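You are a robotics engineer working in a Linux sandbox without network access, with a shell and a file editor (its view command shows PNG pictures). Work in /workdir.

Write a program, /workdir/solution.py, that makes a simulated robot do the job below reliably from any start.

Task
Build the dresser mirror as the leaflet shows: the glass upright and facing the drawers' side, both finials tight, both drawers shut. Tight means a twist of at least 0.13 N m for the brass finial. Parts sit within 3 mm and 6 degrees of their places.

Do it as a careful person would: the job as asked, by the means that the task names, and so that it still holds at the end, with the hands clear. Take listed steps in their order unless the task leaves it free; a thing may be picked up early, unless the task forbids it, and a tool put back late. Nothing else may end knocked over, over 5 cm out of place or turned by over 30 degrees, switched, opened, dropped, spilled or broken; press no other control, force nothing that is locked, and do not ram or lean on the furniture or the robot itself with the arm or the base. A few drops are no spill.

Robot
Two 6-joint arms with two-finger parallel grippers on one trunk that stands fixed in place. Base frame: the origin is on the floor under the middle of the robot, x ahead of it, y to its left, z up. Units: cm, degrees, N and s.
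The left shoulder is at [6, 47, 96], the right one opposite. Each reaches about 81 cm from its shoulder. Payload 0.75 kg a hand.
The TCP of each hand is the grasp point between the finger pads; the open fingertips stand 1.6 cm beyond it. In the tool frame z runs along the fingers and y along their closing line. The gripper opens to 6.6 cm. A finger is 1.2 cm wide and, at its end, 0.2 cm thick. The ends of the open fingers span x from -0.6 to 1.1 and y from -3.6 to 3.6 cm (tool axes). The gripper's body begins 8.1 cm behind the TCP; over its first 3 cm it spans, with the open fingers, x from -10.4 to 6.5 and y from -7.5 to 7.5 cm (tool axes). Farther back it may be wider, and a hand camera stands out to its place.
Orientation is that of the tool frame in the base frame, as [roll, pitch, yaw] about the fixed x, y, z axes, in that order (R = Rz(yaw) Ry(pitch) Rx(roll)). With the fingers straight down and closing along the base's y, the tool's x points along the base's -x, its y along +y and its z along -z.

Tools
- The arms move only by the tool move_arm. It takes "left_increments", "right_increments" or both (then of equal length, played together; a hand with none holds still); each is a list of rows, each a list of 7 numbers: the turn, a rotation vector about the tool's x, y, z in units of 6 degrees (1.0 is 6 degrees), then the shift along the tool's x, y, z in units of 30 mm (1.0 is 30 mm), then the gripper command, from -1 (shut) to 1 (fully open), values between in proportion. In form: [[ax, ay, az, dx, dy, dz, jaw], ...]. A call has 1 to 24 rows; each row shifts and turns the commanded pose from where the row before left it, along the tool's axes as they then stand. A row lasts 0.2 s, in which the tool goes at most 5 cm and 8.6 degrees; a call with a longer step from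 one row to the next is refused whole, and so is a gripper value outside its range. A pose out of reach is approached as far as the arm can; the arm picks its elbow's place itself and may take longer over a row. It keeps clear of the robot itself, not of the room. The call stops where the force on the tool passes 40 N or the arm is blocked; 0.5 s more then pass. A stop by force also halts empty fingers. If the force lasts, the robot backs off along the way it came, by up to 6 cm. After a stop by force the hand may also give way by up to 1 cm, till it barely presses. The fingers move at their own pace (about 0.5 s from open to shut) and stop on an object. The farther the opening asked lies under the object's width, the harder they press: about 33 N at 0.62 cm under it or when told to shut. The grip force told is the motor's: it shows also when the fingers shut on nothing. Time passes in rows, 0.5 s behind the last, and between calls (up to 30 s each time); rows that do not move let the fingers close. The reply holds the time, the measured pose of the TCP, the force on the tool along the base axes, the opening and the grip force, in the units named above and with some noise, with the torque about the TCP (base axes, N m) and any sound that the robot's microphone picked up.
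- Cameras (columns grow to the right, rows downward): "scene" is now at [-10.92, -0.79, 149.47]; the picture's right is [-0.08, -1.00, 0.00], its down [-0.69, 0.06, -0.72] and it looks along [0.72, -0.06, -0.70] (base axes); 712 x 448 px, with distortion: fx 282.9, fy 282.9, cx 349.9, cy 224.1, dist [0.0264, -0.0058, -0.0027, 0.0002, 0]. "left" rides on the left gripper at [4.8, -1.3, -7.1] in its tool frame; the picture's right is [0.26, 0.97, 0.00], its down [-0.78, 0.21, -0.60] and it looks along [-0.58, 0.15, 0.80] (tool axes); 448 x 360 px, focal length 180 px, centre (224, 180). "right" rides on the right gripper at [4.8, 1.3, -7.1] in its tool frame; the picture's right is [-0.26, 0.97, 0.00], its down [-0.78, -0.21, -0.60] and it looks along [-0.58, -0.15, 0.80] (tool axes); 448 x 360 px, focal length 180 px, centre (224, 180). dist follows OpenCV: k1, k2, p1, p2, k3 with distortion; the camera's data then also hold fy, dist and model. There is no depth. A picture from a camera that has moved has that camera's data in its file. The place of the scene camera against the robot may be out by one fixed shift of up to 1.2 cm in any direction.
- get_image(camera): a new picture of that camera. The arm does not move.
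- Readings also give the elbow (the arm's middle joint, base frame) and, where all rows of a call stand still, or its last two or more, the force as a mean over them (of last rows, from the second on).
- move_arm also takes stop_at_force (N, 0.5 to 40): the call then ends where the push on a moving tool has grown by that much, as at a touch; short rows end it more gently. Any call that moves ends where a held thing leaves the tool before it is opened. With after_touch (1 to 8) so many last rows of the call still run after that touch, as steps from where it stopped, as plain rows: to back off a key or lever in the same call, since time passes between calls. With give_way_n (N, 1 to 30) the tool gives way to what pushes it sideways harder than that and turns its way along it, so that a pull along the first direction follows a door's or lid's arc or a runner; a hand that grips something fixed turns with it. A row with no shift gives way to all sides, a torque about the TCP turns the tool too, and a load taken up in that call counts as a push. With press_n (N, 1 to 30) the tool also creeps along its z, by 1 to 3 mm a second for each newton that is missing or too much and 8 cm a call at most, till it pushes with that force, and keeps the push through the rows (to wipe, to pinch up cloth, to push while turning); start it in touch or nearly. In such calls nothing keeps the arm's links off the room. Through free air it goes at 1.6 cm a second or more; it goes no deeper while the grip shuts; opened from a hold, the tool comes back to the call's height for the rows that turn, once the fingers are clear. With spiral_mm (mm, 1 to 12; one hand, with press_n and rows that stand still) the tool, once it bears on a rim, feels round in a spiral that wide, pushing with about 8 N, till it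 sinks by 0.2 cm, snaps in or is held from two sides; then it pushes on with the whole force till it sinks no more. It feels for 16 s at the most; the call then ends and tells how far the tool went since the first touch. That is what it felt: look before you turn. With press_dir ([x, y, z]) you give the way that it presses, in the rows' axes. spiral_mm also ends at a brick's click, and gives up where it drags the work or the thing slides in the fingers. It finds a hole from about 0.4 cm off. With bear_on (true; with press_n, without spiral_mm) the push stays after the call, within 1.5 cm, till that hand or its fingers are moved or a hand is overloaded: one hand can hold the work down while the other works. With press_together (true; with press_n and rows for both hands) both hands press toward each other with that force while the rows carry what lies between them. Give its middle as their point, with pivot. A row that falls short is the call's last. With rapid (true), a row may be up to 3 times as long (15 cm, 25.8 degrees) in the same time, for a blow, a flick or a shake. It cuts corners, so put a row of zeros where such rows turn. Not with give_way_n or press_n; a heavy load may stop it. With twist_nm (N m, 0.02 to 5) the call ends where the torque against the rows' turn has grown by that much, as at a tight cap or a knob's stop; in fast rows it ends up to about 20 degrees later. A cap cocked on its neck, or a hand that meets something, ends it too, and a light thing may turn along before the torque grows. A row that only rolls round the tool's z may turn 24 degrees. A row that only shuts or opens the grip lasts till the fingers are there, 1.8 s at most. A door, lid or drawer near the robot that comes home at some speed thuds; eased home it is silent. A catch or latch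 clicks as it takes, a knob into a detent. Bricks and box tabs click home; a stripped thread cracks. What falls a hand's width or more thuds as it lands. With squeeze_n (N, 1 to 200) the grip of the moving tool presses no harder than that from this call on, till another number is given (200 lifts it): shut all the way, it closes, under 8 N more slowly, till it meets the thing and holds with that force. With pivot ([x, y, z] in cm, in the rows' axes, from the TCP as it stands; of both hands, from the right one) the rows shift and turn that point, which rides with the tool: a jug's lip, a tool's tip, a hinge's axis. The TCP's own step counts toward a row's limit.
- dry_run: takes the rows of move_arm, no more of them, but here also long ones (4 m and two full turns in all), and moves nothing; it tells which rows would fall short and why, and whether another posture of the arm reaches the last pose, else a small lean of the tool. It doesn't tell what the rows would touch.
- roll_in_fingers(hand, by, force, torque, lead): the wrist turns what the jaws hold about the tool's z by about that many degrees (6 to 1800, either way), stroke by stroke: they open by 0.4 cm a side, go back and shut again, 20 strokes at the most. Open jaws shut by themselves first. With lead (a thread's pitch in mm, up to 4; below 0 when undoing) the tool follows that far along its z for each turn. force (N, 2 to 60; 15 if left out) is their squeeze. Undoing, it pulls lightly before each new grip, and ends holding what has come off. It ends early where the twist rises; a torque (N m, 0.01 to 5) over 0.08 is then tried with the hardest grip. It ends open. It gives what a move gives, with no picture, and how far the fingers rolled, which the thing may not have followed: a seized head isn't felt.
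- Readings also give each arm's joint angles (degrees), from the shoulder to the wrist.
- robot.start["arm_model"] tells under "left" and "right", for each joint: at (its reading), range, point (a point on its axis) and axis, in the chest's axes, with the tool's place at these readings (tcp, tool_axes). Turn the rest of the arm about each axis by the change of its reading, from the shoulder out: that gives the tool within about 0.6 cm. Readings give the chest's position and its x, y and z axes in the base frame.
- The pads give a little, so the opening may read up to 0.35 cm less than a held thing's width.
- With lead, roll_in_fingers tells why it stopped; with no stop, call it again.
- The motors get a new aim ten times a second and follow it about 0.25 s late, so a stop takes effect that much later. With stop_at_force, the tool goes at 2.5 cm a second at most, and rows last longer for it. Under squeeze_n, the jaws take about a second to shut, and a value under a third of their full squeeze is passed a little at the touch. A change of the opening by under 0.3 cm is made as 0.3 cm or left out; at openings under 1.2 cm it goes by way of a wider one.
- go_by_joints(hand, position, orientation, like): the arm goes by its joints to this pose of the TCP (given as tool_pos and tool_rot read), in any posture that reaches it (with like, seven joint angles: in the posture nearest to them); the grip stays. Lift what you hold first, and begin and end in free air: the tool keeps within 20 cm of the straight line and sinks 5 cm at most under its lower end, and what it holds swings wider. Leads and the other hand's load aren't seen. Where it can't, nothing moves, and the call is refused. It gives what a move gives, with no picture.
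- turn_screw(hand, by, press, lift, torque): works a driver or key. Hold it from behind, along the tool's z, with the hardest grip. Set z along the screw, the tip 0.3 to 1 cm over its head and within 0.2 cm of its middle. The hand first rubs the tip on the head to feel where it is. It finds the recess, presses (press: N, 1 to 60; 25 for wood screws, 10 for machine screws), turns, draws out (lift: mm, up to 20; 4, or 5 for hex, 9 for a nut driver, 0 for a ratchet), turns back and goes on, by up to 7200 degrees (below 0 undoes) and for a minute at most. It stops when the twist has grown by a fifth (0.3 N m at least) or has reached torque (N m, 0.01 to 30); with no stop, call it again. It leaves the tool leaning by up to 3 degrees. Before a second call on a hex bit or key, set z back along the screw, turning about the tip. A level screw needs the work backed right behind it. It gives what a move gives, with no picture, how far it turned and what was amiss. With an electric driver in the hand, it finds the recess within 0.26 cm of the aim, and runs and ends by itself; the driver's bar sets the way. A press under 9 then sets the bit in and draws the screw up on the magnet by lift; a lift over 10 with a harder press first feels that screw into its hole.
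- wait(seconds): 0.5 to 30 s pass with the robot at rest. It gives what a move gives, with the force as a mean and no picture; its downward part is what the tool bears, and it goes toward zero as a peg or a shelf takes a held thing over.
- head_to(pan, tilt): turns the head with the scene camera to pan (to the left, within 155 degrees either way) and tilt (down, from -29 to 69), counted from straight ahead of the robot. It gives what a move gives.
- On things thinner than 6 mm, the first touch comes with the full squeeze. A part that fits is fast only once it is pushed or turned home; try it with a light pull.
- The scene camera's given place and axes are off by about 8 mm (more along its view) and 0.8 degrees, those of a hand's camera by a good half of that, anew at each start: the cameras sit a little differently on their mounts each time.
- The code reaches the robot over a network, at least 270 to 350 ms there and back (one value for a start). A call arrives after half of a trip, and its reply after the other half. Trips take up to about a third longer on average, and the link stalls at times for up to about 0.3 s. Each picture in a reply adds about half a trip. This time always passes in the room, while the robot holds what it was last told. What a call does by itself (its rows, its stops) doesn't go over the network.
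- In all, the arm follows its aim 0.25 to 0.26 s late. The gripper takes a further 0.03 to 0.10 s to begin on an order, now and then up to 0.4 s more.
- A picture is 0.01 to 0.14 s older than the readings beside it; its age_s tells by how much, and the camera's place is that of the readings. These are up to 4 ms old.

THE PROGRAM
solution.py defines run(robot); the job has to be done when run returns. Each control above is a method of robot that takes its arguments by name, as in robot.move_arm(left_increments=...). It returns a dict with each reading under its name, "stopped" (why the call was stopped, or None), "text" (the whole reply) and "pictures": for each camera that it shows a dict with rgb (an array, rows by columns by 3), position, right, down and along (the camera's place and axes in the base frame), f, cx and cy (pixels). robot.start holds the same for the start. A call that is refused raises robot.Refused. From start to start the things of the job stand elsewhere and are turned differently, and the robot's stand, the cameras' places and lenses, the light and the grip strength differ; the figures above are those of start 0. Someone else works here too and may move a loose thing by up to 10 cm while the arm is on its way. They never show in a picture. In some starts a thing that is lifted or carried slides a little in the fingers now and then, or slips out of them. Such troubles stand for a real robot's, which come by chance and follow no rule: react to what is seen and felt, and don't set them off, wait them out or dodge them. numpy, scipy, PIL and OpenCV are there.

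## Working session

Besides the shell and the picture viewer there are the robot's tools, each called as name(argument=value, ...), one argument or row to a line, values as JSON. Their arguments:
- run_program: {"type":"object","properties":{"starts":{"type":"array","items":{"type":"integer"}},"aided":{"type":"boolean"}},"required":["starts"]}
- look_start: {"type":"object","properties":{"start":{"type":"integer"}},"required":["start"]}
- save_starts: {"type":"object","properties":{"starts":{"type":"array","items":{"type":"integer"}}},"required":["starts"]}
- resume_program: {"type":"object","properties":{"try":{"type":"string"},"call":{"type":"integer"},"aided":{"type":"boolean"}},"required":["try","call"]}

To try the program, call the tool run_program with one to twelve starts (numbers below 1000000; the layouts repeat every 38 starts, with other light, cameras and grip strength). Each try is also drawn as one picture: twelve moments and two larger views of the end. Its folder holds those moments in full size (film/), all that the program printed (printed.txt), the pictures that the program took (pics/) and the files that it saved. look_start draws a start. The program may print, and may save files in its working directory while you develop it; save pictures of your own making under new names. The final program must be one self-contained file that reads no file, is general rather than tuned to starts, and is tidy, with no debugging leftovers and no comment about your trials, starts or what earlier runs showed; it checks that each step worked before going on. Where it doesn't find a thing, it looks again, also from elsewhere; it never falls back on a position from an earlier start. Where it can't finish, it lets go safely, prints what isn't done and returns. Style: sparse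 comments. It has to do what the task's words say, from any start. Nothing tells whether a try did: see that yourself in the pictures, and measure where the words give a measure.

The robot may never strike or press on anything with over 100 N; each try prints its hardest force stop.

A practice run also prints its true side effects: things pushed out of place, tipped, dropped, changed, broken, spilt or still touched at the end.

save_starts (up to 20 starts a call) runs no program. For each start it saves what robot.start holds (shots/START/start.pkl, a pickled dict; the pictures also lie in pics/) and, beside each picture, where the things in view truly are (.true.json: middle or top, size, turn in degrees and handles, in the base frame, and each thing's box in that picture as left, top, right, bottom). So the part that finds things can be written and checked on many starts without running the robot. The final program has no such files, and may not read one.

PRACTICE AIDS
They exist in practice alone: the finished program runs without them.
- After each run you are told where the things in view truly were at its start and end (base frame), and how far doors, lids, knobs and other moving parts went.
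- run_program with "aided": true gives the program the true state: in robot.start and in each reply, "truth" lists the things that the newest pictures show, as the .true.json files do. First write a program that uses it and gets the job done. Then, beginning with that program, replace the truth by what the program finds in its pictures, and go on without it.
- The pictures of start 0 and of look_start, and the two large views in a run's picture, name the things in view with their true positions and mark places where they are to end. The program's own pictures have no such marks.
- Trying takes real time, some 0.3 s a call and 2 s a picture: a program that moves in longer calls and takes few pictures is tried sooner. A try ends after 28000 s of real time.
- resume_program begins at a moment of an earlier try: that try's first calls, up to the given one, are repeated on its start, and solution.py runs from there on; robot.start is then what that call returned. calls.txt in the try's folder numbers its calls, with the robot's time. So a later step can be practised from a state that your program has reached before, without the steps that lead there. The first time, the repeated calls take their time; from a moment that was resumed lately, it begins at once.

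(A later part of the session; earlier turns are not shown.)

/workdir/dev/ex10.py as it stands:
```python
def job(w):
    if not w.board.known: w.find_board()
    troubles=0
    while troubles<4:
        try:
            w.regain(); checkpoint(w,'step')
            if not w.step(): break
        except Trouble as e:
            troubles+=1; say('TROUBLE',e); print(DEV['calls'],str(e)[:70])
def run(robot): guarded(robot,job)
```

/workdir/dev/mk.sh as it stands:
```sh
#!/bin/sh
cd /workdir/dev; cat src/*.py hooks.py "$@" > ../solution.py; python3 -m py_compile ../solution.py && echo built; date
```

```bash
cd /workdir/dev; cat src/p_build.py hooks.py off.py res.sh
```

```text
# ---------------------------------------------------------------- the job

STUD_TOP = UPRIGHT_LENGTH + STUD
SEATS = {
    "upright": [shift(s * MORTISE_X, MORTISE_Y, PLINTH_TOP) @ turn(Z, (s > 0) * math.pi) for s in (1, -1)],
    "mirror": [shift(0, MORTISE_Y, PLINTH_TOP + GROOVE_END + 0.26 - PIN_Z)],
    "rail": [shift(0, MORTISE_Y, PLINTH_TOP + UPRIGHT_LENGTH)],
    "finial": [shift(s * MORTISE_X, MORTISE_Y, PLINTH_TOP + UPRIGHT_LENGTH + RAIL_BASE) for s in (1, -1)],
    "drawer": [shift(s * DRAWER_X, PLINTH_FRONT, DRAWER_Z) for s in (1, -1)],
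}
# Offsets from the seat along the plinth's axes: where a part is first looked at, lined up, and let go.
APPROACHES = {"upright": [(0, 0, 5), (0, 0, 2.5), (0, 0, 0)],
              "mirror": [(0, -3.2, 8.9), (0, 0, 8.5), (0, 0, 0)],
              "rail": [(0, 0, 4.0), (0, 0, 2.85), (0, 0, 0)],
              "finial": [(0, 0, 2.8), (0, 0, 1.75), (0, 0, 0)],
              "drawer": [(0, -10.5, 1.5), (0, -9.1, 0.18), (0, -3.6, 0.1)]}
# The points of a part that have to meet their counterparts.
MATING = {"upright": [(0, 0, -TENON)], "mirror": [(s * 8.0, 0, PIN_Z) for s in BOTH], "finial": [(0, 0, 0)],
          "rail": [(s * MORTISE_X, 0, 0) for s in BOTH], "drawer": [(0, DRAWER_LENGTH, 1.5)]}


def ways_to(part, plinth, seats):
    return np.array([plinth @ shifts(APPROACHES[part.kind]) @ T for seat in seats for T in alike(part, seat)])


class Builder(Handler):
    def place_plinth(self):
        for _ in range(10):
            goal = work_spot(self)
            if awkwardness(self, plinth_state(self)) < awkwardness(self, goal) + 0.8:
                return
            way, hit, stretches = plan_slide(self, goal)
            say('slide', plinth_state(self), goal, [p.kind for p in hit], [(a.name, g, len(p)) for a, g, p in stretches])
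            final = self.board.pose() @ ground_poses(goal)
            poses, halves = plinth_hull(self, way)
            keep_off = [(poses[:, 0], np.tile(halves + 1, (len(way), 1))), moved(final, boxes([-15, 15, -22, 10, 0, 5]))]
            hit += [p for p in self.parts if p.kind in SMALL and p.known and p not in hit
                    and clearance(p.hull(), moved(final, boxes([-13.5, 13.5, -19, 9, 0, 5]))) < 0.5]
            for part in hit:
                self.bring(part, ways_to(part, final, SEATS[part.kind]), keep_off)
            if not hit:
                self.slide(*stretches[0])
        raise Trouble("the plinth does not come within reach")

    def slide(self, arm, g, poses):
        """Drags the plinth by the wall of a mortise."""
        plinth = self.plinth
        self.take(arm, plinth, g, 3.0)
        path = inverse(arm.side, shift(z=-0.1) @ poses @ inv(poses[0]) @ arm.pose())
        if np.isnan(path).any():
            raise Trouble("the plinth cannot be dragged that far")
        for piece in np.array_split(path, math.ceil(len(path) / 9)):
            arm.follow(arm.paced(np.vstack([arm.angles(), piece]), 1.0, 4.0), still=1)
            self.unsettle(plinth, 1)
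            self.look(arm)
        self.come_to_rest(plinth)
        self.let_go(arm, arm.grasp.opening, 3.0)
        self.look(arm)
        self.look()

    def seat_of(self, part):
        """Where the part belongs, given how the uprights really stand."""
        P = self.plinth.pose()
        T = P @ part.seat
        if part.kind in ("upright", "drawer"):
            return T
        top = (0, 0, UPRIGHT_LENGTH if part.kind == "mirror" else STUD_TOP)
        planned, real = np.moveaxis([(apply(P @ u.seat, top), apply(u.pose(), top)) for u in self.of_kind("upright")], 1, 0)
        if part.kind == "finial":
            return shift(*(real - planned)[np.linalg.norm(planned - T[:3, 3], axis=1).argmin()] * (1, 1, 0)) @ T
        skewed = wrap(heading(real[1] - real[0]) - heading(planned[1] - planned[0]))
        return nudged(T, np.array([*(real - planned).mean(0)[:2], 0, 0, 0, skewed]))

    def misfit(self, part):
        """How far each mating point is from its place, along the plinth's axes."""
        points = MATING[part.kind]
        return (apply(part.pose(), points) - apply(self.seat_of(part), points)) @ self.plinth.pose()[:3, :3]

    def tool_at(self, arm, offset):
        return shift(*self.plinth.pose()[:3, :3] @ offset) @ self.seat_of(arm.held) @ inv(arm.held.mean)

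    def look_twice(self, arm):
        self.look(arm)
        self.look(self.other(arm))
        if self.plinth.doubted:
            raise Trouble("the plinth is not where it was")

    def present(self, part):
        """Brings a part to the start of its way in, with the other hand's camera on it; returns the arm."""
        taken = [p.seat[0, 3] for p in self.of_kind(part.kind) if p.fitted and p is not part]
        seats = [T for T in SEATS[part.kind] if all(abs(T[0, 3] - x) > 1 for x in taken)]
        if part.kind == "upright" and part.attempts < 3:
            seats = seats[-1:]
        ways = ways_to(part, self.plinth.pose(), seats)
        arm, k = self.bring(part, ways)
        part.seat = [T for seat in seats for T in alike(part, seat)][k]
        self.go_to_pose(arm, self.tool_at(arm, APPROACHES[part.kind][0]))
        self.look(arm)
        points = apply(shift(*self.plinth.pose()[:3, :3] @ APPROACHES[part.kind][1]) @ self.seat_of(part), MATING[part.kind])
        distance, slope = {"upright": (15, 30), "mirror": (19, 35), "rail": (19, 30), "finial": (13, 15), "drawer": (15, 45)}[part.kind]
        self.watch(self.other(arm), [*points, *(points - Z)], distance, slope, [arm.camera.pose()[:3, 2]])
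        self.look(self.other(arm))
        return arm

    def leaning(self, seat):
        """The finial's seat, leant toward the nearer shoulder no more than the arm's reach calls for."""
        P = self.plinth.pose()
        side = self.nearest_arm(apply(P, seat[:3, 3])).side
        axis = unit(np.cross(Z, apply(inv(P @ seat), SHOULDER * (1, side, 1))))
        for degrees in range(13):
            T = seat @ turn(axis, degrees * DEG)
            wrist = apply(P @ T, (0, 0, FINIAL_BELT + 0.5 + HAND + APPROACHES["finial"][0][2]))
            if norm(wrist - SHOULDER * (1, side, 1)) < 59.9:
                break
        return T

    def line_up(self, arm, offset, tolerance):
        """Moves the held part to an offset from its seat until both cameras agree that it is there."""
        part = arm.held
        for turn_number in range(7):
            self.glide(arm, self.tool_at(arm, offset), cm=0.6)
            if turn_number < 2:
                self.look_twice(arm)
            arm.learn(inverse(arm.side, self.tool_at(arm, offset)), 0.5 * (turn_number > 1))
            say('  lined', np.round(self.misfit(part) - offset, 2).tolist())
            if turn_number and np.linalg.norm((self.misfit(part) - offset) / tolerance, axis=1).max() < 1:
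                return

    def after_contact(self, arm):
        self.unsettle(self.plinth, 0.4)
        self.unsettle(arm.held, 0.7)
        self.look(self.other(arm))
        self.look(arm)
        say('  misfit', np.round(self.misfit(arm.held), 2).tolist())

    def release(self, arm):
        """Lets go of a part that sits in its place, and looks how it stays."""
        part = arm.held
        part.attach(self.plinth)
        part.fitted = True
        self.unsettle(part, 1)
        self.unsettle(self.plinth, 0.3)
        self.let_go(arm, arm.grasp.opening)
        self.look_twice(arm)
        say('  released', deg6(gap(part.seat, part.mean)))

    def lower_into_place(self, part, force, tolerance):
        """Upright, mirror and rail: lines the part up and presses it down, feeling round if it does not sink."""
        arm, (first, lined_up, _) = self.present(part), APPROACHES[part.kind]
        for attempt in range(4):
            if part.kind == "mirror" and not attempt:
                self.line_up(arm, (0, -2.4, 8.7), (0.2, 0.4, 0.35))
            self.line_up(arm, lined_up, (tolerance, tolerance, 0.3))
            checkpoint(self, 'lined')
            arm.press(-Z, force, **({"spiral_mm": 3} if attempt else {}))
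            self.after_contact(arm)
            if 0.2 < self.misfit(part)[:, 2].max() < lined_up[2] - 0.9:
                arm.press(-Z, force + 8)
                self.after_contact(arm)
            if np.abs(self.misfit(part)).max() < 0.3:
                self.release(arm)
                part.done = True
                return
            self.glide(arm, shift(z=lined_up[2] + 0.2 - self.misfit(part)[:, 2].min()) @ arm.pose(), cm=0.5)
        raise Trouble(f"the {part.kind} does not go into its place")

    def regain(self):
        """After trouble: empties the hands and finds what is in doubt."""
        for arm in self.arms:
            part = arm.held
            if part is self.plinth or part and not arm.holds():
                self.come_to_rest(part, 3 * FLAT)
                part.doubted = True
                self.let_go(arm, arm.grasp.opening, 3.0)
            elif part:
                spots = free_spots(self, part)
                costs = grasp_costs(arm, inv(part.mean)[None], np.array([arm.grasp.opening]), lowered(spots),
                                    self.obstacles(but=[part]))
                if np.isfinite(costs).any():
                    self.lay_down(arm, spots[costs.argmin()])
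        for part in self.parts:
            if part.doubted and not part.fitted:
                part.known = False
        self.survey()

    def step(self):
        """Does the next thing on the leaflet; returns False when there is none."""
        for kind in ("upright", "mirror", "rail", "finial", "drawer"):
            left = [p for p in self.of_kind(kind) if not p.done]
            if left:
                break
        else:
            return False
        if not any(p.fitted for p in self.parts):
            self.place_plinth()
        part = min(left, key=lambda p: (p.attempts, p.middle()[0]))
        part.attempts += 1
        if not part.known:
            raise Trouble(f"the {kind} is not in sight")
        if kind == "upright":
            self.lower_into_place(part, 18, 0.1)
        elif kind in ("mirror", "rail"):
            self.lower_into_place(part, 5, 0.11)
        else:
            return False
        return True


# ---- dev only
import pickle, time, traceback, os
np.set_printoptions(precision=2,suppress=True,linewidth=200)
LOG=open('log.txt','w'); DEV=dict(calls=0,pics=0,truth=None,t0=time.process_time())
def say(*a): print(f"[{DEV['calls']}]",*a,file=LOG,flush=True)
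def deg6(d): return np.round(d/[1,1,1,DEG,DEG,DEG],2)
def truth_items(tr):
    out=[]; by=[t for t in tr if 'board' in t['name']]; byaw=by[0]['yaw']*DEG
    for t in tr:
        n=t['name'].split()[-1]; c=np.array(t['centre'],float); B=pose(rot(Z*t['yaw']*DEG),[c[0],c[1],74.9])
        if n in('plinth','rail','mirror','board'): out.append((n,B))
        if n=='drawer' and t['tilt']==0: out.append((n,B@shift(0,-3.25,0)))
        if n=='upright': out.append((n,pose(frame(rot(Z*byaw)@-X,Z),c)@shift(z=-8.45)))
    return out
_call=World.call
def call(self,name,**a):
    r=_call(self,name,**a); DEV['calls']+=1; DEV['reply']=r
    if 'truth' in r and name=='get_image': DEV['truth']=r['truth']
    opts={k:v for k,v in a.items() if 'increments' not in k}
    if name!='get_image' and (r.get('stopped') or opts or 'sound' in r['text'] or 'hear' in r['text']):
        t=' '.join(l for l in r['text'].split('\n') if not l.startswith(('left_','right_','chest','head','clock')))
        say(name,opts,'->',r.get('stopped'),'|',t[:400])
    return r
World.call=call
def overlay(w,pic,tag=''):
    im=cv2.resize((255*(pic.rgb[...,::-1]/255.)**.7).astype(np.uint8),None,fx=2,fy=2,interpolation=cv2.INTER_CUBIC)
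    frames,items=w.placed(); C=pic.camera.pose()
    for k,f in enumerate(frames):
        if isinstance(f,Part):
            o=Outline(pic,C,items,k)
            if len(o.points):
                for u,v in pic.project(C,apply(f.pose(),o.points))[::2]: im[max(int(2*v+.5),0):int(2*v+2.5),max(int(2*u+.5),0):int(2*u+2.5)]=(0,255,0)
    cv2.putText(im,f"{DEV['calls']} {tag}",(5,20),0,.7,(0,255,255),2)
    cv2.imwrite(f"o{DEV['calls']:04d}.jpg",im,[1,85])
def versus_truth(w,parts):
    out=''
    if DEV['truth']:
        for p in parts:
            cs=[t for t in DEV['truth'] if t['name'].split()[-1]==p.kind]
            if cs and p.known:
                m=p.middle(); t=min(cs,key=lambda t:norm(m-t['centre'])); out+=f" {p.kind[:3]} err{np.round(m-t['centre'],1)} t{t['tilt']}"
    return out
_absorb=World.absorb
def absorb(self,pic):
    before=pickle.dumps(state_of(self)); r=_absorb(self,pic)
    if self.robot and hasattr(self.robot,'move_arm'):
        pickle.dump(dict(before=before,after=pickle.dumps(state_of(self)),png=cv2.imencode('.png',pic.rgb)[1],f=pic.f,centre=pic.centre,told=pic.told,camera=self.belief.nodes.index(pic.camera),truth=DEV['truth'],
            support={self.belief.nodes.index(k):tuple(v) for k,v in r.items()}),open(f"l{DEV['calls']:04d}.pkl",'wb'))
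    else: return r
    who=[a.name for a in self.arms if a.camera is pic.camera] or ['head']
    say('look',who[0],' '.join(f"{p.kind[:3]}:{s.share:.2f}/{s.amount:.0f}" for p,s in r.items() if s.amount),versus_truth(self,[a.held for a in self.arms if a.held]+[self.plinth]))
    overlay(self,pic,who[0]); return r
World.absorb=absorb
_find=find
def find(w,part,pictures,near=None):
    t=time.process_time(); r=_find(w,part,pictures,near)
    say('find',part.kind,r,[(round(t[0]),round(float(t[1]),2)) for t in w.trials[:3]],part.middle(),versus_truth(w,[part]),'%.1fs'%(time.process_time()-t)); return r
def checkpoint(w,name):
    pickle.dump(state_of(w),open(f"ck{DEV['calls']:04d}.pkl",'wb')); say('CHECKPOINT',name)
def state_of(w):
    return dict(P=w.belief.P,means=[n.mean for n in w.belief.nodes],parents=[w.belief.nodes.index(n.parent) if getattr(n,'parent',None) else None for n in w.belief.nodes],
      parts=[{k:v for k,v in vars(p).items() if k not in('belief','parent','mean','slot','shape','boxes')} for p in [w.board]+w.parts],
      arms=[dict(aim=a.aim,lead=a.lead,trim=a.trim,jaw=a.jaw,opening=a.opening,read=a.joints.read,held=w.parts.index(a.held) if a.held else None,grasp=tuple(a.grasp) if a.grasp else None) for a in w.arms],
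      head_told=w.head_told,white={w.belief.nodes.index(k):v for k,v in w.white.items()},calls=DEV['calls'])
def restore(cls,robot,state):
    class Dummy: start=None
    keep=Arm.take_reading; Arm.take_reading=lambda s,r:None; w=cls(robot); Arm.take_reading=keep
    w.belief.P=state['P']
    for n,m,p in zip(w.belief.nodes,state['means'],state['parents']):
        n.mean=m
        if isinstance(n,Frame): n.parent=None if p is None else w.belief.nodes[p]
    for p,d in zip([w.board]+w.parts,state['parts']): vars(p).update(d)
    for a,d in zip(w.arms,state['arms']):
        a.aim,a.lead,a.trim,a.jaw,a.opening,a.joints.read=d['aim'],d['lead'],d['trim'],d['jaw'],d['opening'],d['read']
        a.held=None if d['held'] is None else w.parts[d['held']]; a.grasp=Grasp(*d['grasp']) if d['grasp'] else None
    w.head_told=state['head_told']; w.white={w.belief.nodes[k]:v for k,v in state['white'].items()}; DEV['calls']=state['calls']
    return w
_follow=Arm.follow
def follow(self,path,still=0,**o):
    r=_follow(self,path,still,**o); G=forward(self.side,np.asarray(path)[-1])
    say('  mv',self.name[0],len(path),'at',np.round(self.pose()[:3,3],1),'miss',deg6(gap(G,self.pose())),'F',self.force,'w',self.opening); return r
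Arm.follow=follow
_set_jaw=Arm.set_jaw
def set_jaw(self,o,**k):
    r=_set_jaw(self,o,**k); say('  jaw',self.name[0],round(float(o),2),'->',self.opening,self.squeeze,'F',self.force); return r
Arm.set_jaw=set_jaw
def guarded(robot,job):
    w=restore(Builder,robot,STATE) if 'STATE' in globals() else Builder(robot)
    if 'STATE' in globals():
        for a in w.arms:
            for s,f in a.fingers.items(): f.mean=shift(y=s*a.opening/2)
    try: job(w)
    except Exception:
        say(traceback.format_exc()); print(traceback.format_exc()[-200:])
    checkpoint(w,'end'); say('cpu',time.process_time()-DEV['t0'])
from lib import *
def boot(g):
    load(g); exec(open('/workdir/dev/hooks.py').read().replace("LOG=open('log.txt','w')","LOG=sys.stdout"),g)
    class Rb: start=None
    g['world_at']=lambda run,n: g['restore'](g['Builder'],Rb(),pickle.load(open(f'/workdir/runs/{run}/ck{n:04d}.pkl','rb')))
    def look_at(run,n,which='after'):
        import cv2
        d=pickle.load(open(f'/workdir/runs/{run}/l{n:04d}.pkl','rb')); w=g['restore'](g['Builder'],Rb(),pickle.loads(d[which])); T=d['told']
        p=g['Picture'](dict(rgb=cv2.imdecode(d['png'],1),f=d['f'],cx=d['centre'][0]+.5,cy=d['centre'][1]+.5,along=T[:3,2],right=T[:3,0],position=T[:3,3]))
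        for a in w.arms:
            for s,f in a.fingers.items(): f.mean=g['shift'](y=s*a.opening/2)
        p.camera=w.belief.nodes[d['camera']]; w.balance(p); p.d=d; return w,p
    g['look_at']=look_at
#!/bin/sh
# res.sh run n ex.py : build with that checkpoint embedded
cd /workdir/dev
python3 - "$1" "$2" > /tmp/state.py <<'P'
import sys,base64,zlib
b=open(f'/workdir/runs/{sys.argv[1]}/ck{int(sys.argv[2]):04d}.pkl','rb').read()
print("import base64,zlib\nSTATE=pickle.loads(zlib.decompress(base64.b64decode(%r)))"%base64.b64encode(zlib.compress(b)))
P
cat src/*.py hooks.py /tmp/state.py "$3" > ../solution.py; python3 -m py_compile ../solution.py && echo built; date
```

```bash
cd /workdir/dev; cat src/j_find.py; cat /tmp/t6.py /tmp/all6.sh /tmp/t3.py; cat sheet.py
```

```text
# ---------------------------------------------------------------- finding things

def resting(kind, *turns):
    """The shape turned about x or y by so many degrees, set down on z = 0 with its middle over the origin."""
    shape, poses = SHAPES[kind], []
    for steps in turns:
        T = np.eye(4)
        for axis, degrees in zip((X, Y, X), steps):
            T = turn(axis, degrees * DEG) @ T
        middle = apply(T, (shape.low + shape.high) / 2)
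        poses.append(shift(-middle[0], -middle[1], -apply(T, shape.corners)[:, 2].min()) @ T)
    return np.array(poses)


RESTS = {"plinth": np.eye(4)[None],
         "upright": resting("upright", (0, -90), (0, 90), (90, 0), (-90, 0)),
         "mirror": resting("mirror", (0, 0), (-90, 0), (90, 0)),
         "rail": resting("rail", (0, 0), (103, 0)),
         "drawer": resting("drawer", (0, 0), (183, 0), (0, 90, -3), (0, -90, -3), (-90, 0)),
         "finial": resting("finial", (0, -90), (0, 0))}
FIXTURES = {"mirror": [shift(*BLOCKS)],
            "upright": [shift(-15.85, y, 1.9) @ turn(Y, -90 * DEG) for y in (-5, -11)]}
RIMMED_BOARD = Shape(box(-37, 37, -16, 16, -1, 0, BOARD) + box(-45, 45, -20, 23, -1.1, -1, TABLE), 50)


class Skin:
    """Points spread over what can be seen of a shape, with their normals and hues."""

    def __init__(self, shape, count=260):
        rng, hits, shots = np.random.default_rng(0), [], 60
        centre, radius = (shape.low + shape.high) / 2, norm(shape.high - shape.low) / 2
        for R in Rotation.random(shots, random_state=0).as_matrix():
            rays = np.column_stack([rng.uniform(-0.01, 0.01, (150, 2)), np.ones(150)]) @ R.T
            eye = centre - 100 * radius * R[:, 2]
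            depth, material, normal, _ = cast([(shape, np.eye(4))], eye, rays)
            hits.append(np.column_stack([eye + depth[:, None] * rays, normal, HUE[material]])[material != NOTHING])
        hits = rng.permutation(np.vstack(hits))
        self.area = 16 * radius ** 2 * len(hits) / (150 * shots) / count
        self.points, self.normals, self.hues = hits[:count, :3], hits[:count, 3:6], hits[:count, 6].astype(int)


SKINS = {kind: Skin(RIMMED_BOARD, 900) if kind == "board" else Skin(shape) for kind, shape in SHAPES.items()}


class Leftover:
    """The colours in a picture that the known things do not account for."""

    def __init__(self, world, picture):
        self.picture, self.camera = picture, picture.camera.pose()
        uv = np.mgrid[1:picture.height + 1:3, 1:picture.width + 1:3][::-1]
        depth, material = [a.reshape(uv.shape[1:]) for a in
                           cast(world.placed()[1], self.camera[:3, 3], picture.rays(self.camera, uv.reshape(2, -1).T))[:2]]
        self.depth = np.kron(depth, np.ones((3, 3)))
        self.gain = picture.hues - 0.5
        self.gain[ANY] = 0
        for hue in (RED, BUFF, YELLOW):
            expected = cv2.dilate(np.kron(HUE[material] == hue, np.ones((3, 3), np.uint8)), np.ones((4, 4)))
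            self.gain[hue][(expected[:picture.height, :picture.width] > 0) & (self.gain[hue] > 0)] = 0

    def score(self, skin, poses):
        """Pixels of the right hue, less those of a wrong one, that a shape would cover at each pose."""
        local = inv(self.camera) @ poses
        points, normals = apply(local, skin.points), skin.normals @ np.swapaxes(local[:, :3, :3], 1, 2)
        depth = np.maximum(points[..., 2], 1)
        uv = points[..., :2] / depth[..., None] * self.picture.f + self.picture.centre
        pixels = self.picture.pixels(uv)
        size = np.maximum(-np.einsum("nki,nki->nk", points, normals), 0) * self.picture.f ** 2 / depth ** 3
        seen = self.picture.contains(uv, 0) & (depth > 1) & (np.linalg.norm(points, axis=2) < self.depth[pixels] + 1)
        return 2 * skin.area * (size * seen * self.gain[(skin.hues, *pixels)]).sum(1)


def climb(score, states, widths, rng, keep):
    """Hill climbing from the best of the states; returns them from the best down, with their scores."""
    states = states[np.argsort(-score(states))[:keep]]
    for scale in (1, 0.7, 0.5, 0.3, 0.2, 0.1):
        trials = states[:, None] + scale * np.asarray(widths) * rng.normal(size=(len(states), 14, len(widths)))
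        trials[:, 0] = states
        scores = score(trials.reshape(-1, len(widths))).reshape(len(states), -1)
        states = trials[np.arange(len(states)), scores.argmax(1)]
    order = np.argsort(-scores.max(1))
    return states[order], scores.max(1)[order]


def ground_poses(states):
    """Poses on a level from x, y, z and heading."""
    return shifts(states[..., :3]) @ spins(2, states[..., 3])


def find_board(world, picture):
    leftover, board = Leftover(world, picture), world.board
    states = world.rng.uniform((30, -40, BOARD_HEIGHT, -115 * DEG), (75, 40, BOARD_HEIGHT, -65 * DEG), (1500, 4))
    best = climb(lambda s: leftover.score(SKINS["board"], ground_poses(s)), states, (2, 3, 0, 0.06), world.rng, 12)[0][0]
    board.reset(None, ground_poses(best), spread6((1.2, 1.2, 0.3), (0.1, 0.1, 1.5)))
    board.known = True
    world.balance(picture)
    fit = world.fit(picture, [board])
    board.known = board in fit.support and fit.support[board].share > 0.6
    if not board.known:
        fit.undo()
    return board.known


def level(world, points):
    """Height in the board's frame of what bears a thing at these places of that frame."""
    on_board = (np.abs(points[..., :2]) < (37, 16)).all(-1)
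    height = np.where(on_board, 0, -BOARD_THICKNESS)
    if world.plinth.known:
        local = apply(inv(world.plinth.pose()) @ world.board.pose(), points[..., :3] * (1, 1, 0))
        height = np.where((np.abs(local[..., :2]) < (11.2, 5.2)).all(-1), PLINTH_TOP, height)
    return height


def likely_places(world, part, leftovers, rest, near):
    """A few distinct states, in the board's frame, where the part at that rest covers colours left over."""
    skin, B, rng = SKINS[part.kind], world.board.pose(), world.rng
    hue = YELLOW if part.kind == "finial" else RED
    marks, seeds = apply(rest, skin.points[skin.hues == hue]), []
    for leftover in leftovers:
        uv = np.argwhere(leftover.gain[hue] > 0.2)[:, ::-1]
        if len(uv):
            C, yaw = inv(B) @ leftover.camera, rng.uniform(-math.pi, math.pi, 1200)
            rays = leftover.picture.rays(C, rng.choice(uv, 1200))
            mark = (spins(2, yaw)[:, :3, :3] @ rng.choice(marks, 1200)[..., None])[..., 0]
            mark[::8, 2] += PLINTH_TOP
            spots = C[:3, 3] + rays * ((mark[:, 2] - C[2, 3]) / np.minimum(rays[:, 2], -0.01))[:, None] - mark
            seeds.append(np.column_stack([spots, yaw]))
    states = np.vstack(seeds or [np.zeros((0, 4))])
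    ok = (np.abs(states[:, :2] - (0, 2)) < (62, 22)).all(1)
    if near is not None:
        ok &= np.linalg.norm(states[:, :2] - apply(inv(B), near)[:2], axis=1) < 18
    if not ok.any():
        return []

    def score(s):
        s[:, 2] = level(world, s)
        return sum(leftover.score(skin, B @ ground_poses(s) @ rest) for leftover in leftovers)

    size = norm(part.shape.high - part.shape.low)
    states, scores = climb(score, states[ok], (0.3 + size / 25, 0.3 + size / 25, 0, 0.1 + 1.5 / size), rng, 50)
    states[:, 2], distinct = level(world, states), []
    for state in states[scores > max(0.35 * scores[0], 8)]:
        if all(norm(state[:2] - s[:2]) > 1 + size / 10 or abs(math.sin(state[3] - s[3])) > 0.4 for s in distinct):
            distinct.append(state)
    return distinct[:3]


def try_place(world, part, T, doubt, pictures):
    """Puts the part at T on the board and fits it to the pictures; returns their support for it."""
    middle = apply(T, part.centre)
    part.reset(world.board, T, doubt, inv(T) @ shift(*middle))
    part.known, supports = True, []
    for picture in pictures:
        supports += world.fit(picture, [part]).support.values()
    shares, amounts, merits = np.reshape(supports, (-1, 3)).T
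    return Support(shares @ amounts / max(amounts.sum(), 1), amounts.sum(), merits.sum())


FLAT, ASKEW = spread6((0.4, 0.4, 0.03), (0.2, 0.2, 4)), spread6((0.5, 0.5, 0.5), (7, 7, 5))


def find(world, part, pictures, near=None):
    """Searches pictures that were all taken from where the cameras are now."""
    part.known, saved, trials = False, world.belief.save(), []
    leftovers = [Leftover(world, picture) for picture in pictures]

    def consider(poses, doubt, enough=0.8):
        for T in poses:
            support = try_place(world, part, T, doubt, pictures)
            colour = sum(leftover.score(SKINS[part.kind], part.pose()[None])[0] for leftover in leftovers)
            world.belief.restore(saved)
            part.known = False
            trials.append((support.merit * (colour > 8 and support.amount > 15), support.share, T, doubt))
        trials.sort(key=lambda t: -t[0])
        return bool(trials) and trials[0][0] > 0 and trials[0][1] > enough

    def ends_swapped(states, rest):
        return [ground_poses(s + (0, 0, 0, a)) @ rest for s in states for a in (0, math.pi)[:1 + (part.kind != "rail")]]

    if not consider(FIXTURES.get(part.kind, []), FLAT, 0.68):
        for i, rest in enumerate(RESTS[part.kind]):
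            good = consider(ends_swapped(likely_places(world, part, leftovers, rest, near), rest), FLAT)
            if good and i == 0 and not part.seen:
                break
        else:
            consider([t[2] for t in trials[:3]], ASKEW)
    world.trials = trials
    if trials and trials[0][0] > 0 and trials[0][1] > 0.68:
        try_place(world, part, *trials[0][2:], pictures)
        part.seen, part.doubted = True, False
    return part.known


import sys,re; sys.path.insert(0,'/tmp')
from t3 import *
import t3
out=[]
t3.say=lambda *a: out.append(' '.join(map(str,a[1:]))) if a[0] in('plan','noplan') else None
class Done(Exception): pass
class Fake(Builder):
    def take(s,arm,part,g,stand_off=5): s.now=part
    def glide(s,*a,**k): pass
    def look(s,*a): pass
    def lay_down(s,arm,T): s.now.mean=inv(s.board.pose())@T
    def slide(s,arm,g,poses): s.plinth.mean=inv(s.board.pose())@poses[-1]; out.append('SLIDE '+arm.name[0])
    def go_to_pose(s,*a): raise Done
    def tool_at(s,*a): return None
for s in map(int,sys.argv[1:]):
    w=ideal(s); w.__class__=Fake; t0=time.time(); del out[:]
    try: w.place_plinth()
    except Trouble as e: print(s,'PLINTH',e,out); continue
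    for kind in ("upright", "mirror", "rail", "finial", "drawer"):
        for n in range(5):
            left=[p for p in w.of_kind(kind) if p.known and not p.fitted]
            if not left: break
            part=min(left,key=lambda p:(p.attempts,p.middle()[0])); part.attempts+=1
            try: w.present(part)
            except Trouble as e: out.append('FAIL')
            except Done:
                part.parent=w.plinth; part.mean=part.seat; part.fitted=True
                if kind=='finial': out[-1]+=' lean%.0f'%(angle_between(part.seat[:3,2],Z)/DEG)
    print(s,'OK' if all(p.fitted for p in w.parts[1:] if p.known) else 'BAD',' | '.join(re.sub(r'spot.*','>',o).replace('cost ','').replace('take ','t').replace(' direct','').replace('upright','up').replace('left','L').replace('right ','R ') for o in out),'%.0fs'%(time.time()-t0),flush=True)
export OMP_NUM_THREADS=1; (python3 /tmp/t6.py $(seq 0 2 37) > /tmp/a.txt 2>&1 &  python3 /tmp/t6.py $(seq 1 2 37) > /tmp/b.txt 2>&1; wait); sort -n /tmp/a.txt /tmp/b.txt | grep -v ^import | sed 's/finial/fi/g;s/drawer/dr/g;s/mirror/mi/g' > /tmp/c.txt
import sys; sys.path.insert(0,'/workdir/dev')
from lib import *
t0=time.time(); load(globals()); print('import',time.time()-t0, {k:len(g.tool) for k,g in GRASPS.items()})
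exec(open('/workdir/dev/hooks.py').read().replace("LOG=open('log.txt','w')","LOG=sys.stdout"))
class Rb:
    def __init__(s,st): s.start=st
def ideal(s):
    st=pickle.load(open(f'/workdir/shots/{s}/start.pkl','rb')); w=Handler(Rb(st)); tr=alltruth(s); items=truth_items(tr)
    B=[T for n,T in items if n=='board'][0]; w.board.reset(None,B,np.zeros(6)); w.board.known=True
    for t in tr:
        if 'finial' in t['name']: items.append(('finial',pose(rot(Z*t['yaw']*DEG),[*t['centre'][:2],74.9])@RESTS['finial'][0]))
    for n,T in items:
        ps=[p for p in w.of_kind(n) if not p.known]
        if ps: ps[0].reset(w.board,inv(B)@T,np.zeros(6)); ps[0].known=True
    for a in w.arms: a.joints.read=REST
    return w
if __name__=='__main__':
  for s in map(int,sys.argv[1:]):
    w=ideal(s); t0=time.time(); g=work_spot(w)
    try:
        way,hit,st=plan_slide(w,g); print(s,'from',deg6(np.r_[plinth_state(w),0,0])[[0,1,3]],'goal',deg6(np.r_[g,0,0])[[0,1,3]],'awk %.1f'%awkwardness(w,g),len(way),[p.kind for p in hit],[(a.name,int(g),GRASPS['plinth'].cost[g]*20,len(p)) for a,g,p in st],'%.1fs'%(time.time()-t0))
    except Trouble as e: print(s,e)
import sys,glob,cv2
from lib import *
# sheet.py run_dir cols scale [first [last]] | list
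d=sys.argv[1]; cols=int(sys.argv[2]); sc=float(sys.argv[3]); fs=sorted(glob.glob(f'/workdir/runs/{d}/o*.jpg'))
num=lambda f:int(f[-8:-4])
a=sys.argv[4:]
if len(a)==1 and ',' in a[0]: fs=[f for f in fs if str(num(f)) in a[0].split(',')]
elif a: fs=[f for f in fs if num(f)>=int(a[0]) and (len(a)<2 or num(f)<=int(a[1]))]
ims=[]
for f in fs[:24]:
    im=cv2.imread(f)
    if im.shape[1]>1000:
        lab=im[:28,:200].copy(); im=cv2.resize(im[230:710,380:977],(896,720)); im[:28,:200]=lab
    ims.append(cv2.resize(im,None,fx=sc,fy=sc,interpolation=cv2.INTER_AREA))
tile(ims,cols); print([num(f) for f in fs])
```

```bash
cd /workdir/dev; sed -i 's/moved(final, boxes(\[-15, 15, -22, 10, 0, 5\]))/moved(final, boxes([-15, 15, -22, 13, 0, 5]))/; s/moved(final, boxes(\[-13.5, 13.5, -19, 9, 0, 5\]))/moved(final, boxes([-13.5, 13.5, -19, 12, 0, 5]))/' src/p_build.py; ./mk.sh ex10.py
```

```text
built
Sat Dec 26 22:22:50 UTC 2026
```

run_program(
  starts=[1,0,13,26],
  aided=true,
)

```text
start 1: the program ran to its end; ended at 418 s after 197 calls; force stops 1, the hardest at 40 N; side effects: none; picture: runs/014_start1/film.png
truly, at the start (base frame, cm): mirror plinth middle [52.0, 0.0, 77.8], turned -90.0 degrees; mirror upright middle [36.5, 24.5, 76.8], turned -56.0 degrees; trinket drawer middle [53.8, 20.7, 76.7], turned 23.0 degrees; mirror upright middle [42.5, 24.5, 76.8], turned -56.0 degrees; trinket drawer middle [37.1, -10.8, 76.7], turned -154.0 degrees; framed mirror middle [58.5, -25.0, 82.0], turned -90.0 degrees; crest rail middle [46.6, -33.6, 76.7], turned -79.0 degrees; brass finial middle [34.4, -25.9, 76.1], turned -110.0 degrees; brass finial middle [35.9, -31.4, 76.1], turned 179.0 degrees; mirror project board middle [47.0, 0.0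, 75.2], turned -90.0 degrees
truly, at the end (base frame, cm): mirror plinth middle [39.5, 0.5, 77.8], turned -88.0 degrees; mirror upright middle [40.4, 9.3, 89.1], turned -88.0 degrees; trinket drawer middle [53.8, 20.7, 76.7], turned 23.0 degrees; mirror upright middle [28.1, 44.1, 75.1], turned 0.0 degrees; trinket drawer middle [56.9, -56.0, 75.8], turned 72.0 degrees; framed mirror middle [58.5, -25.0, 82.0], turned -90.0 degrees; crest rail middle [46.6, -33.6, 76.7], turned -79.0 degrees; brass finial middle [34.6, -26.0, 76.1], turned -32.0 degrees; brass finial middle [35.9, -31.2, 76.1], turned 91.0 degrees
54 the fingers missed the plinth
193 the left arm was stopped: stopped in row 4 (left hand): the force on t
194 the right arm cannot reach that far
197 the upright is not where it was

start 0: the program ran to its end; ended at 530 s after 241 calls; force stops 1, the hardest at 50 N; side effects: mr upright0 on the floor; picture: runs/014_start0/film.png
truly, at the start (base frame, cm): mirror plinth middle [55.0, 8.6, 77.8], turned 160.0 degrees; mirror upright middle [42.4, 29.5, 76.8], turned -64.0 degrees; trinket drawer middle [60.7, 24.9, 76.7], turned -80.0 degrees; mirror upright middle [48.4, 29.5, 76.8], turned -64.0 degrees; trinket drawer middle [48.7, -16.1, 76.7], turned 92.0 degrees; framed mirror middle [64.7, -19.8, 82.0], turned -90.0 degrees; crest rail middle [59.3, -26.6, 76.7], turned 91.0 degrees; brass finial middle [39.4, 9.2, 76.1], turned 47.0 degrees; brass finial middle [46.8, -8.9, 76.1], turned -115.0 degrees; mirror project board middle [53.1, 5.1, 75.2], turned -90.0 degrees
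truly, at the end (base frame, cm): mirror plinth middle [44.4, -13.3, 78.1], turned -62.0 degrees; trinket drawer middle [60.6, 24.9, 76.7], turned -80.0 degrees; mirror upright middle [48.4, 29.5, 76.8], turned -117.0 degrees; trinket drawer middle [42.3, -39.3, 75.8], turned 109.0 degrees; framed mirror middle [64.7, -19.8, 82.0], turned -90.0 degrees; crest rail middle [59.4, -26.6, 76.7], turned 91.0 degrees; brass finial middle [54.1, 34.5, 76.7], turned 79.0 degrees; brass finial middle [50.5, -45.5, 75.2], turned 167.0 degrees; mirror project board middle [53.1, 5.1, 75.2], turned -90.0 degrees
199 the upright does not go into its place
206 the plinth is not where it was
207 the right arm was stopped: stopped in row 3 (right hand): the force on
241 the fingers missed the plinth

start 13: the program ran to its end; ended at 288 s after 131 calls; force stops 0; side effects: none; picture: runs/014_start13/film.png
truly, at the start (base frame, cm): mirror plinth middle [57.0, -5.0, 77.8], turned -90.0 degrees; mirror upright middle [41.5, 19.5, 76.8], turned -55.0 degrees; trinket drawer middle [63.7, 21.6, 76.7], turned 117.0 degrees; mirror upright middle [47.5, 19.5, 76.8], turned -55.0 degrees; trinket drawer middle [41.2, -20.6, 76.7], turned -108.0 degrees; framed mirror middle [63.5, -30.0, 82.0], turned -90.0 degrees; crest rail middle [54.5, -30.0, 76.7], turned -90.0 degrees; brass finial middle [40.4, -33.5, 76.1], turned -106.0 degrees; brass finial middle [36.9, -38.5, 76.1], turned -147.0 degrees; mirror project board middle [52.0, -5.0, 75.2], turned -90.0 degrees
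truly, at the end (base frame, cm): mirror plinth middle [39.8, -0.2, 77.8], turned -89.0 degrees; mirror upright middle [41.4, 21.5, 76.8], turned 124.0 degrees; trinket drawer middle [63.7, 21.6, 76.7], turned 117.0 degrees; mirror upright middle [40.9, 8.6, 89.1], turned -88.0 degrees; trinket drawer middle [53.8, -56.2, 75.8], turned -178.0 degrees; framed mirror middle [63.5, -30.0, 82.0], turned -90.0 degrees; crest rail middle [54.5, -30.0, 76.7], turned -90.0 degrees; brass finial middle [40.6, -33.6, 76.1], turned -31.0 degrees; brass finial middle [37.0, -38.7, 76.1], turned -63.0 degrees; mirror project board middle [52.0, -5.0, 75.2], turned -90.0 degrees
20 the drawer is not where it was
29 the right arm was stopped: stopped in row 6 (right hand): the held thi
    raise LinAlgError("SVD did not converge")
numpy.linalg.LinAlgError: SVD did not converge

start 26: the program ran to its end; ended at 560 s after 276 calls; force stops 0; side effects: mr upright0 is still touched; picture: runs/014_start26/film.png
truly, at the start (base frame, cm): mirror plinth middle [56.5, 14.8, 77.8], turned 88.0 degrees; mirror upright middle [42.0, 31.5, 76.8], turned -53.0 degrees; trinket drawer middle [63.9, 30.9, 76.7], turned -90.0 degrees; mirror upright middle [48.0, 31.4, 76.8], turned -53.0 degrees; trinket drawer middle [39.6, -13.7, 76.7], turned 87.0 degrees; framed mirror middle [63.6, -18.1, 82.0], turned -90.0 degrees; crest rail middle [54.6, -18.1, 76.7], turned -90.0 degrees; brass finial middle [43.1, -4.6, 76.1], turned -128.0 degrees; brass finial middle [36.7, -2.4, 76.1], turned -59.0 degrees; mirror project board middle [52.3, 6.9, 75.2], turned -90.0 degrees
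truly, at the end (base frame, cm): mirror plinth middle [41.6, 0.9, 77.8], turned -88.0 degrees; mirror upright middle [41.9, 9.4, 91.1], turned -82.0 degrees; trinket drawer middle [63.9, 30.9, 76.7], turned -90.0 degrees; mirror upright middle [48.0, 31.4, 76.8], turned -167.0 degrees; trinket drawer middle [41.9, -46.6, 75.8], turned -123.0 degrees; framed mirror middle [63.6, -18.2, 82.0], turned -90.0 degrees; crest rail middle [54.6, -18.1, 76.7], turned -90.0 degrees; brass finial middle [48.4, -19.1, 76.1], turned 156.0 degrees; brass finial middle [58.1, 38.3, 76.7], turned 119.0 degrees; mirror project board middle [52.3, 6.9, 75.2], turned -90.0 degrees
114 the fingers missed the plinth
160 the fingers missed the plinth
169 the fingers missed the plinth
276 the upright does not go into its place
```

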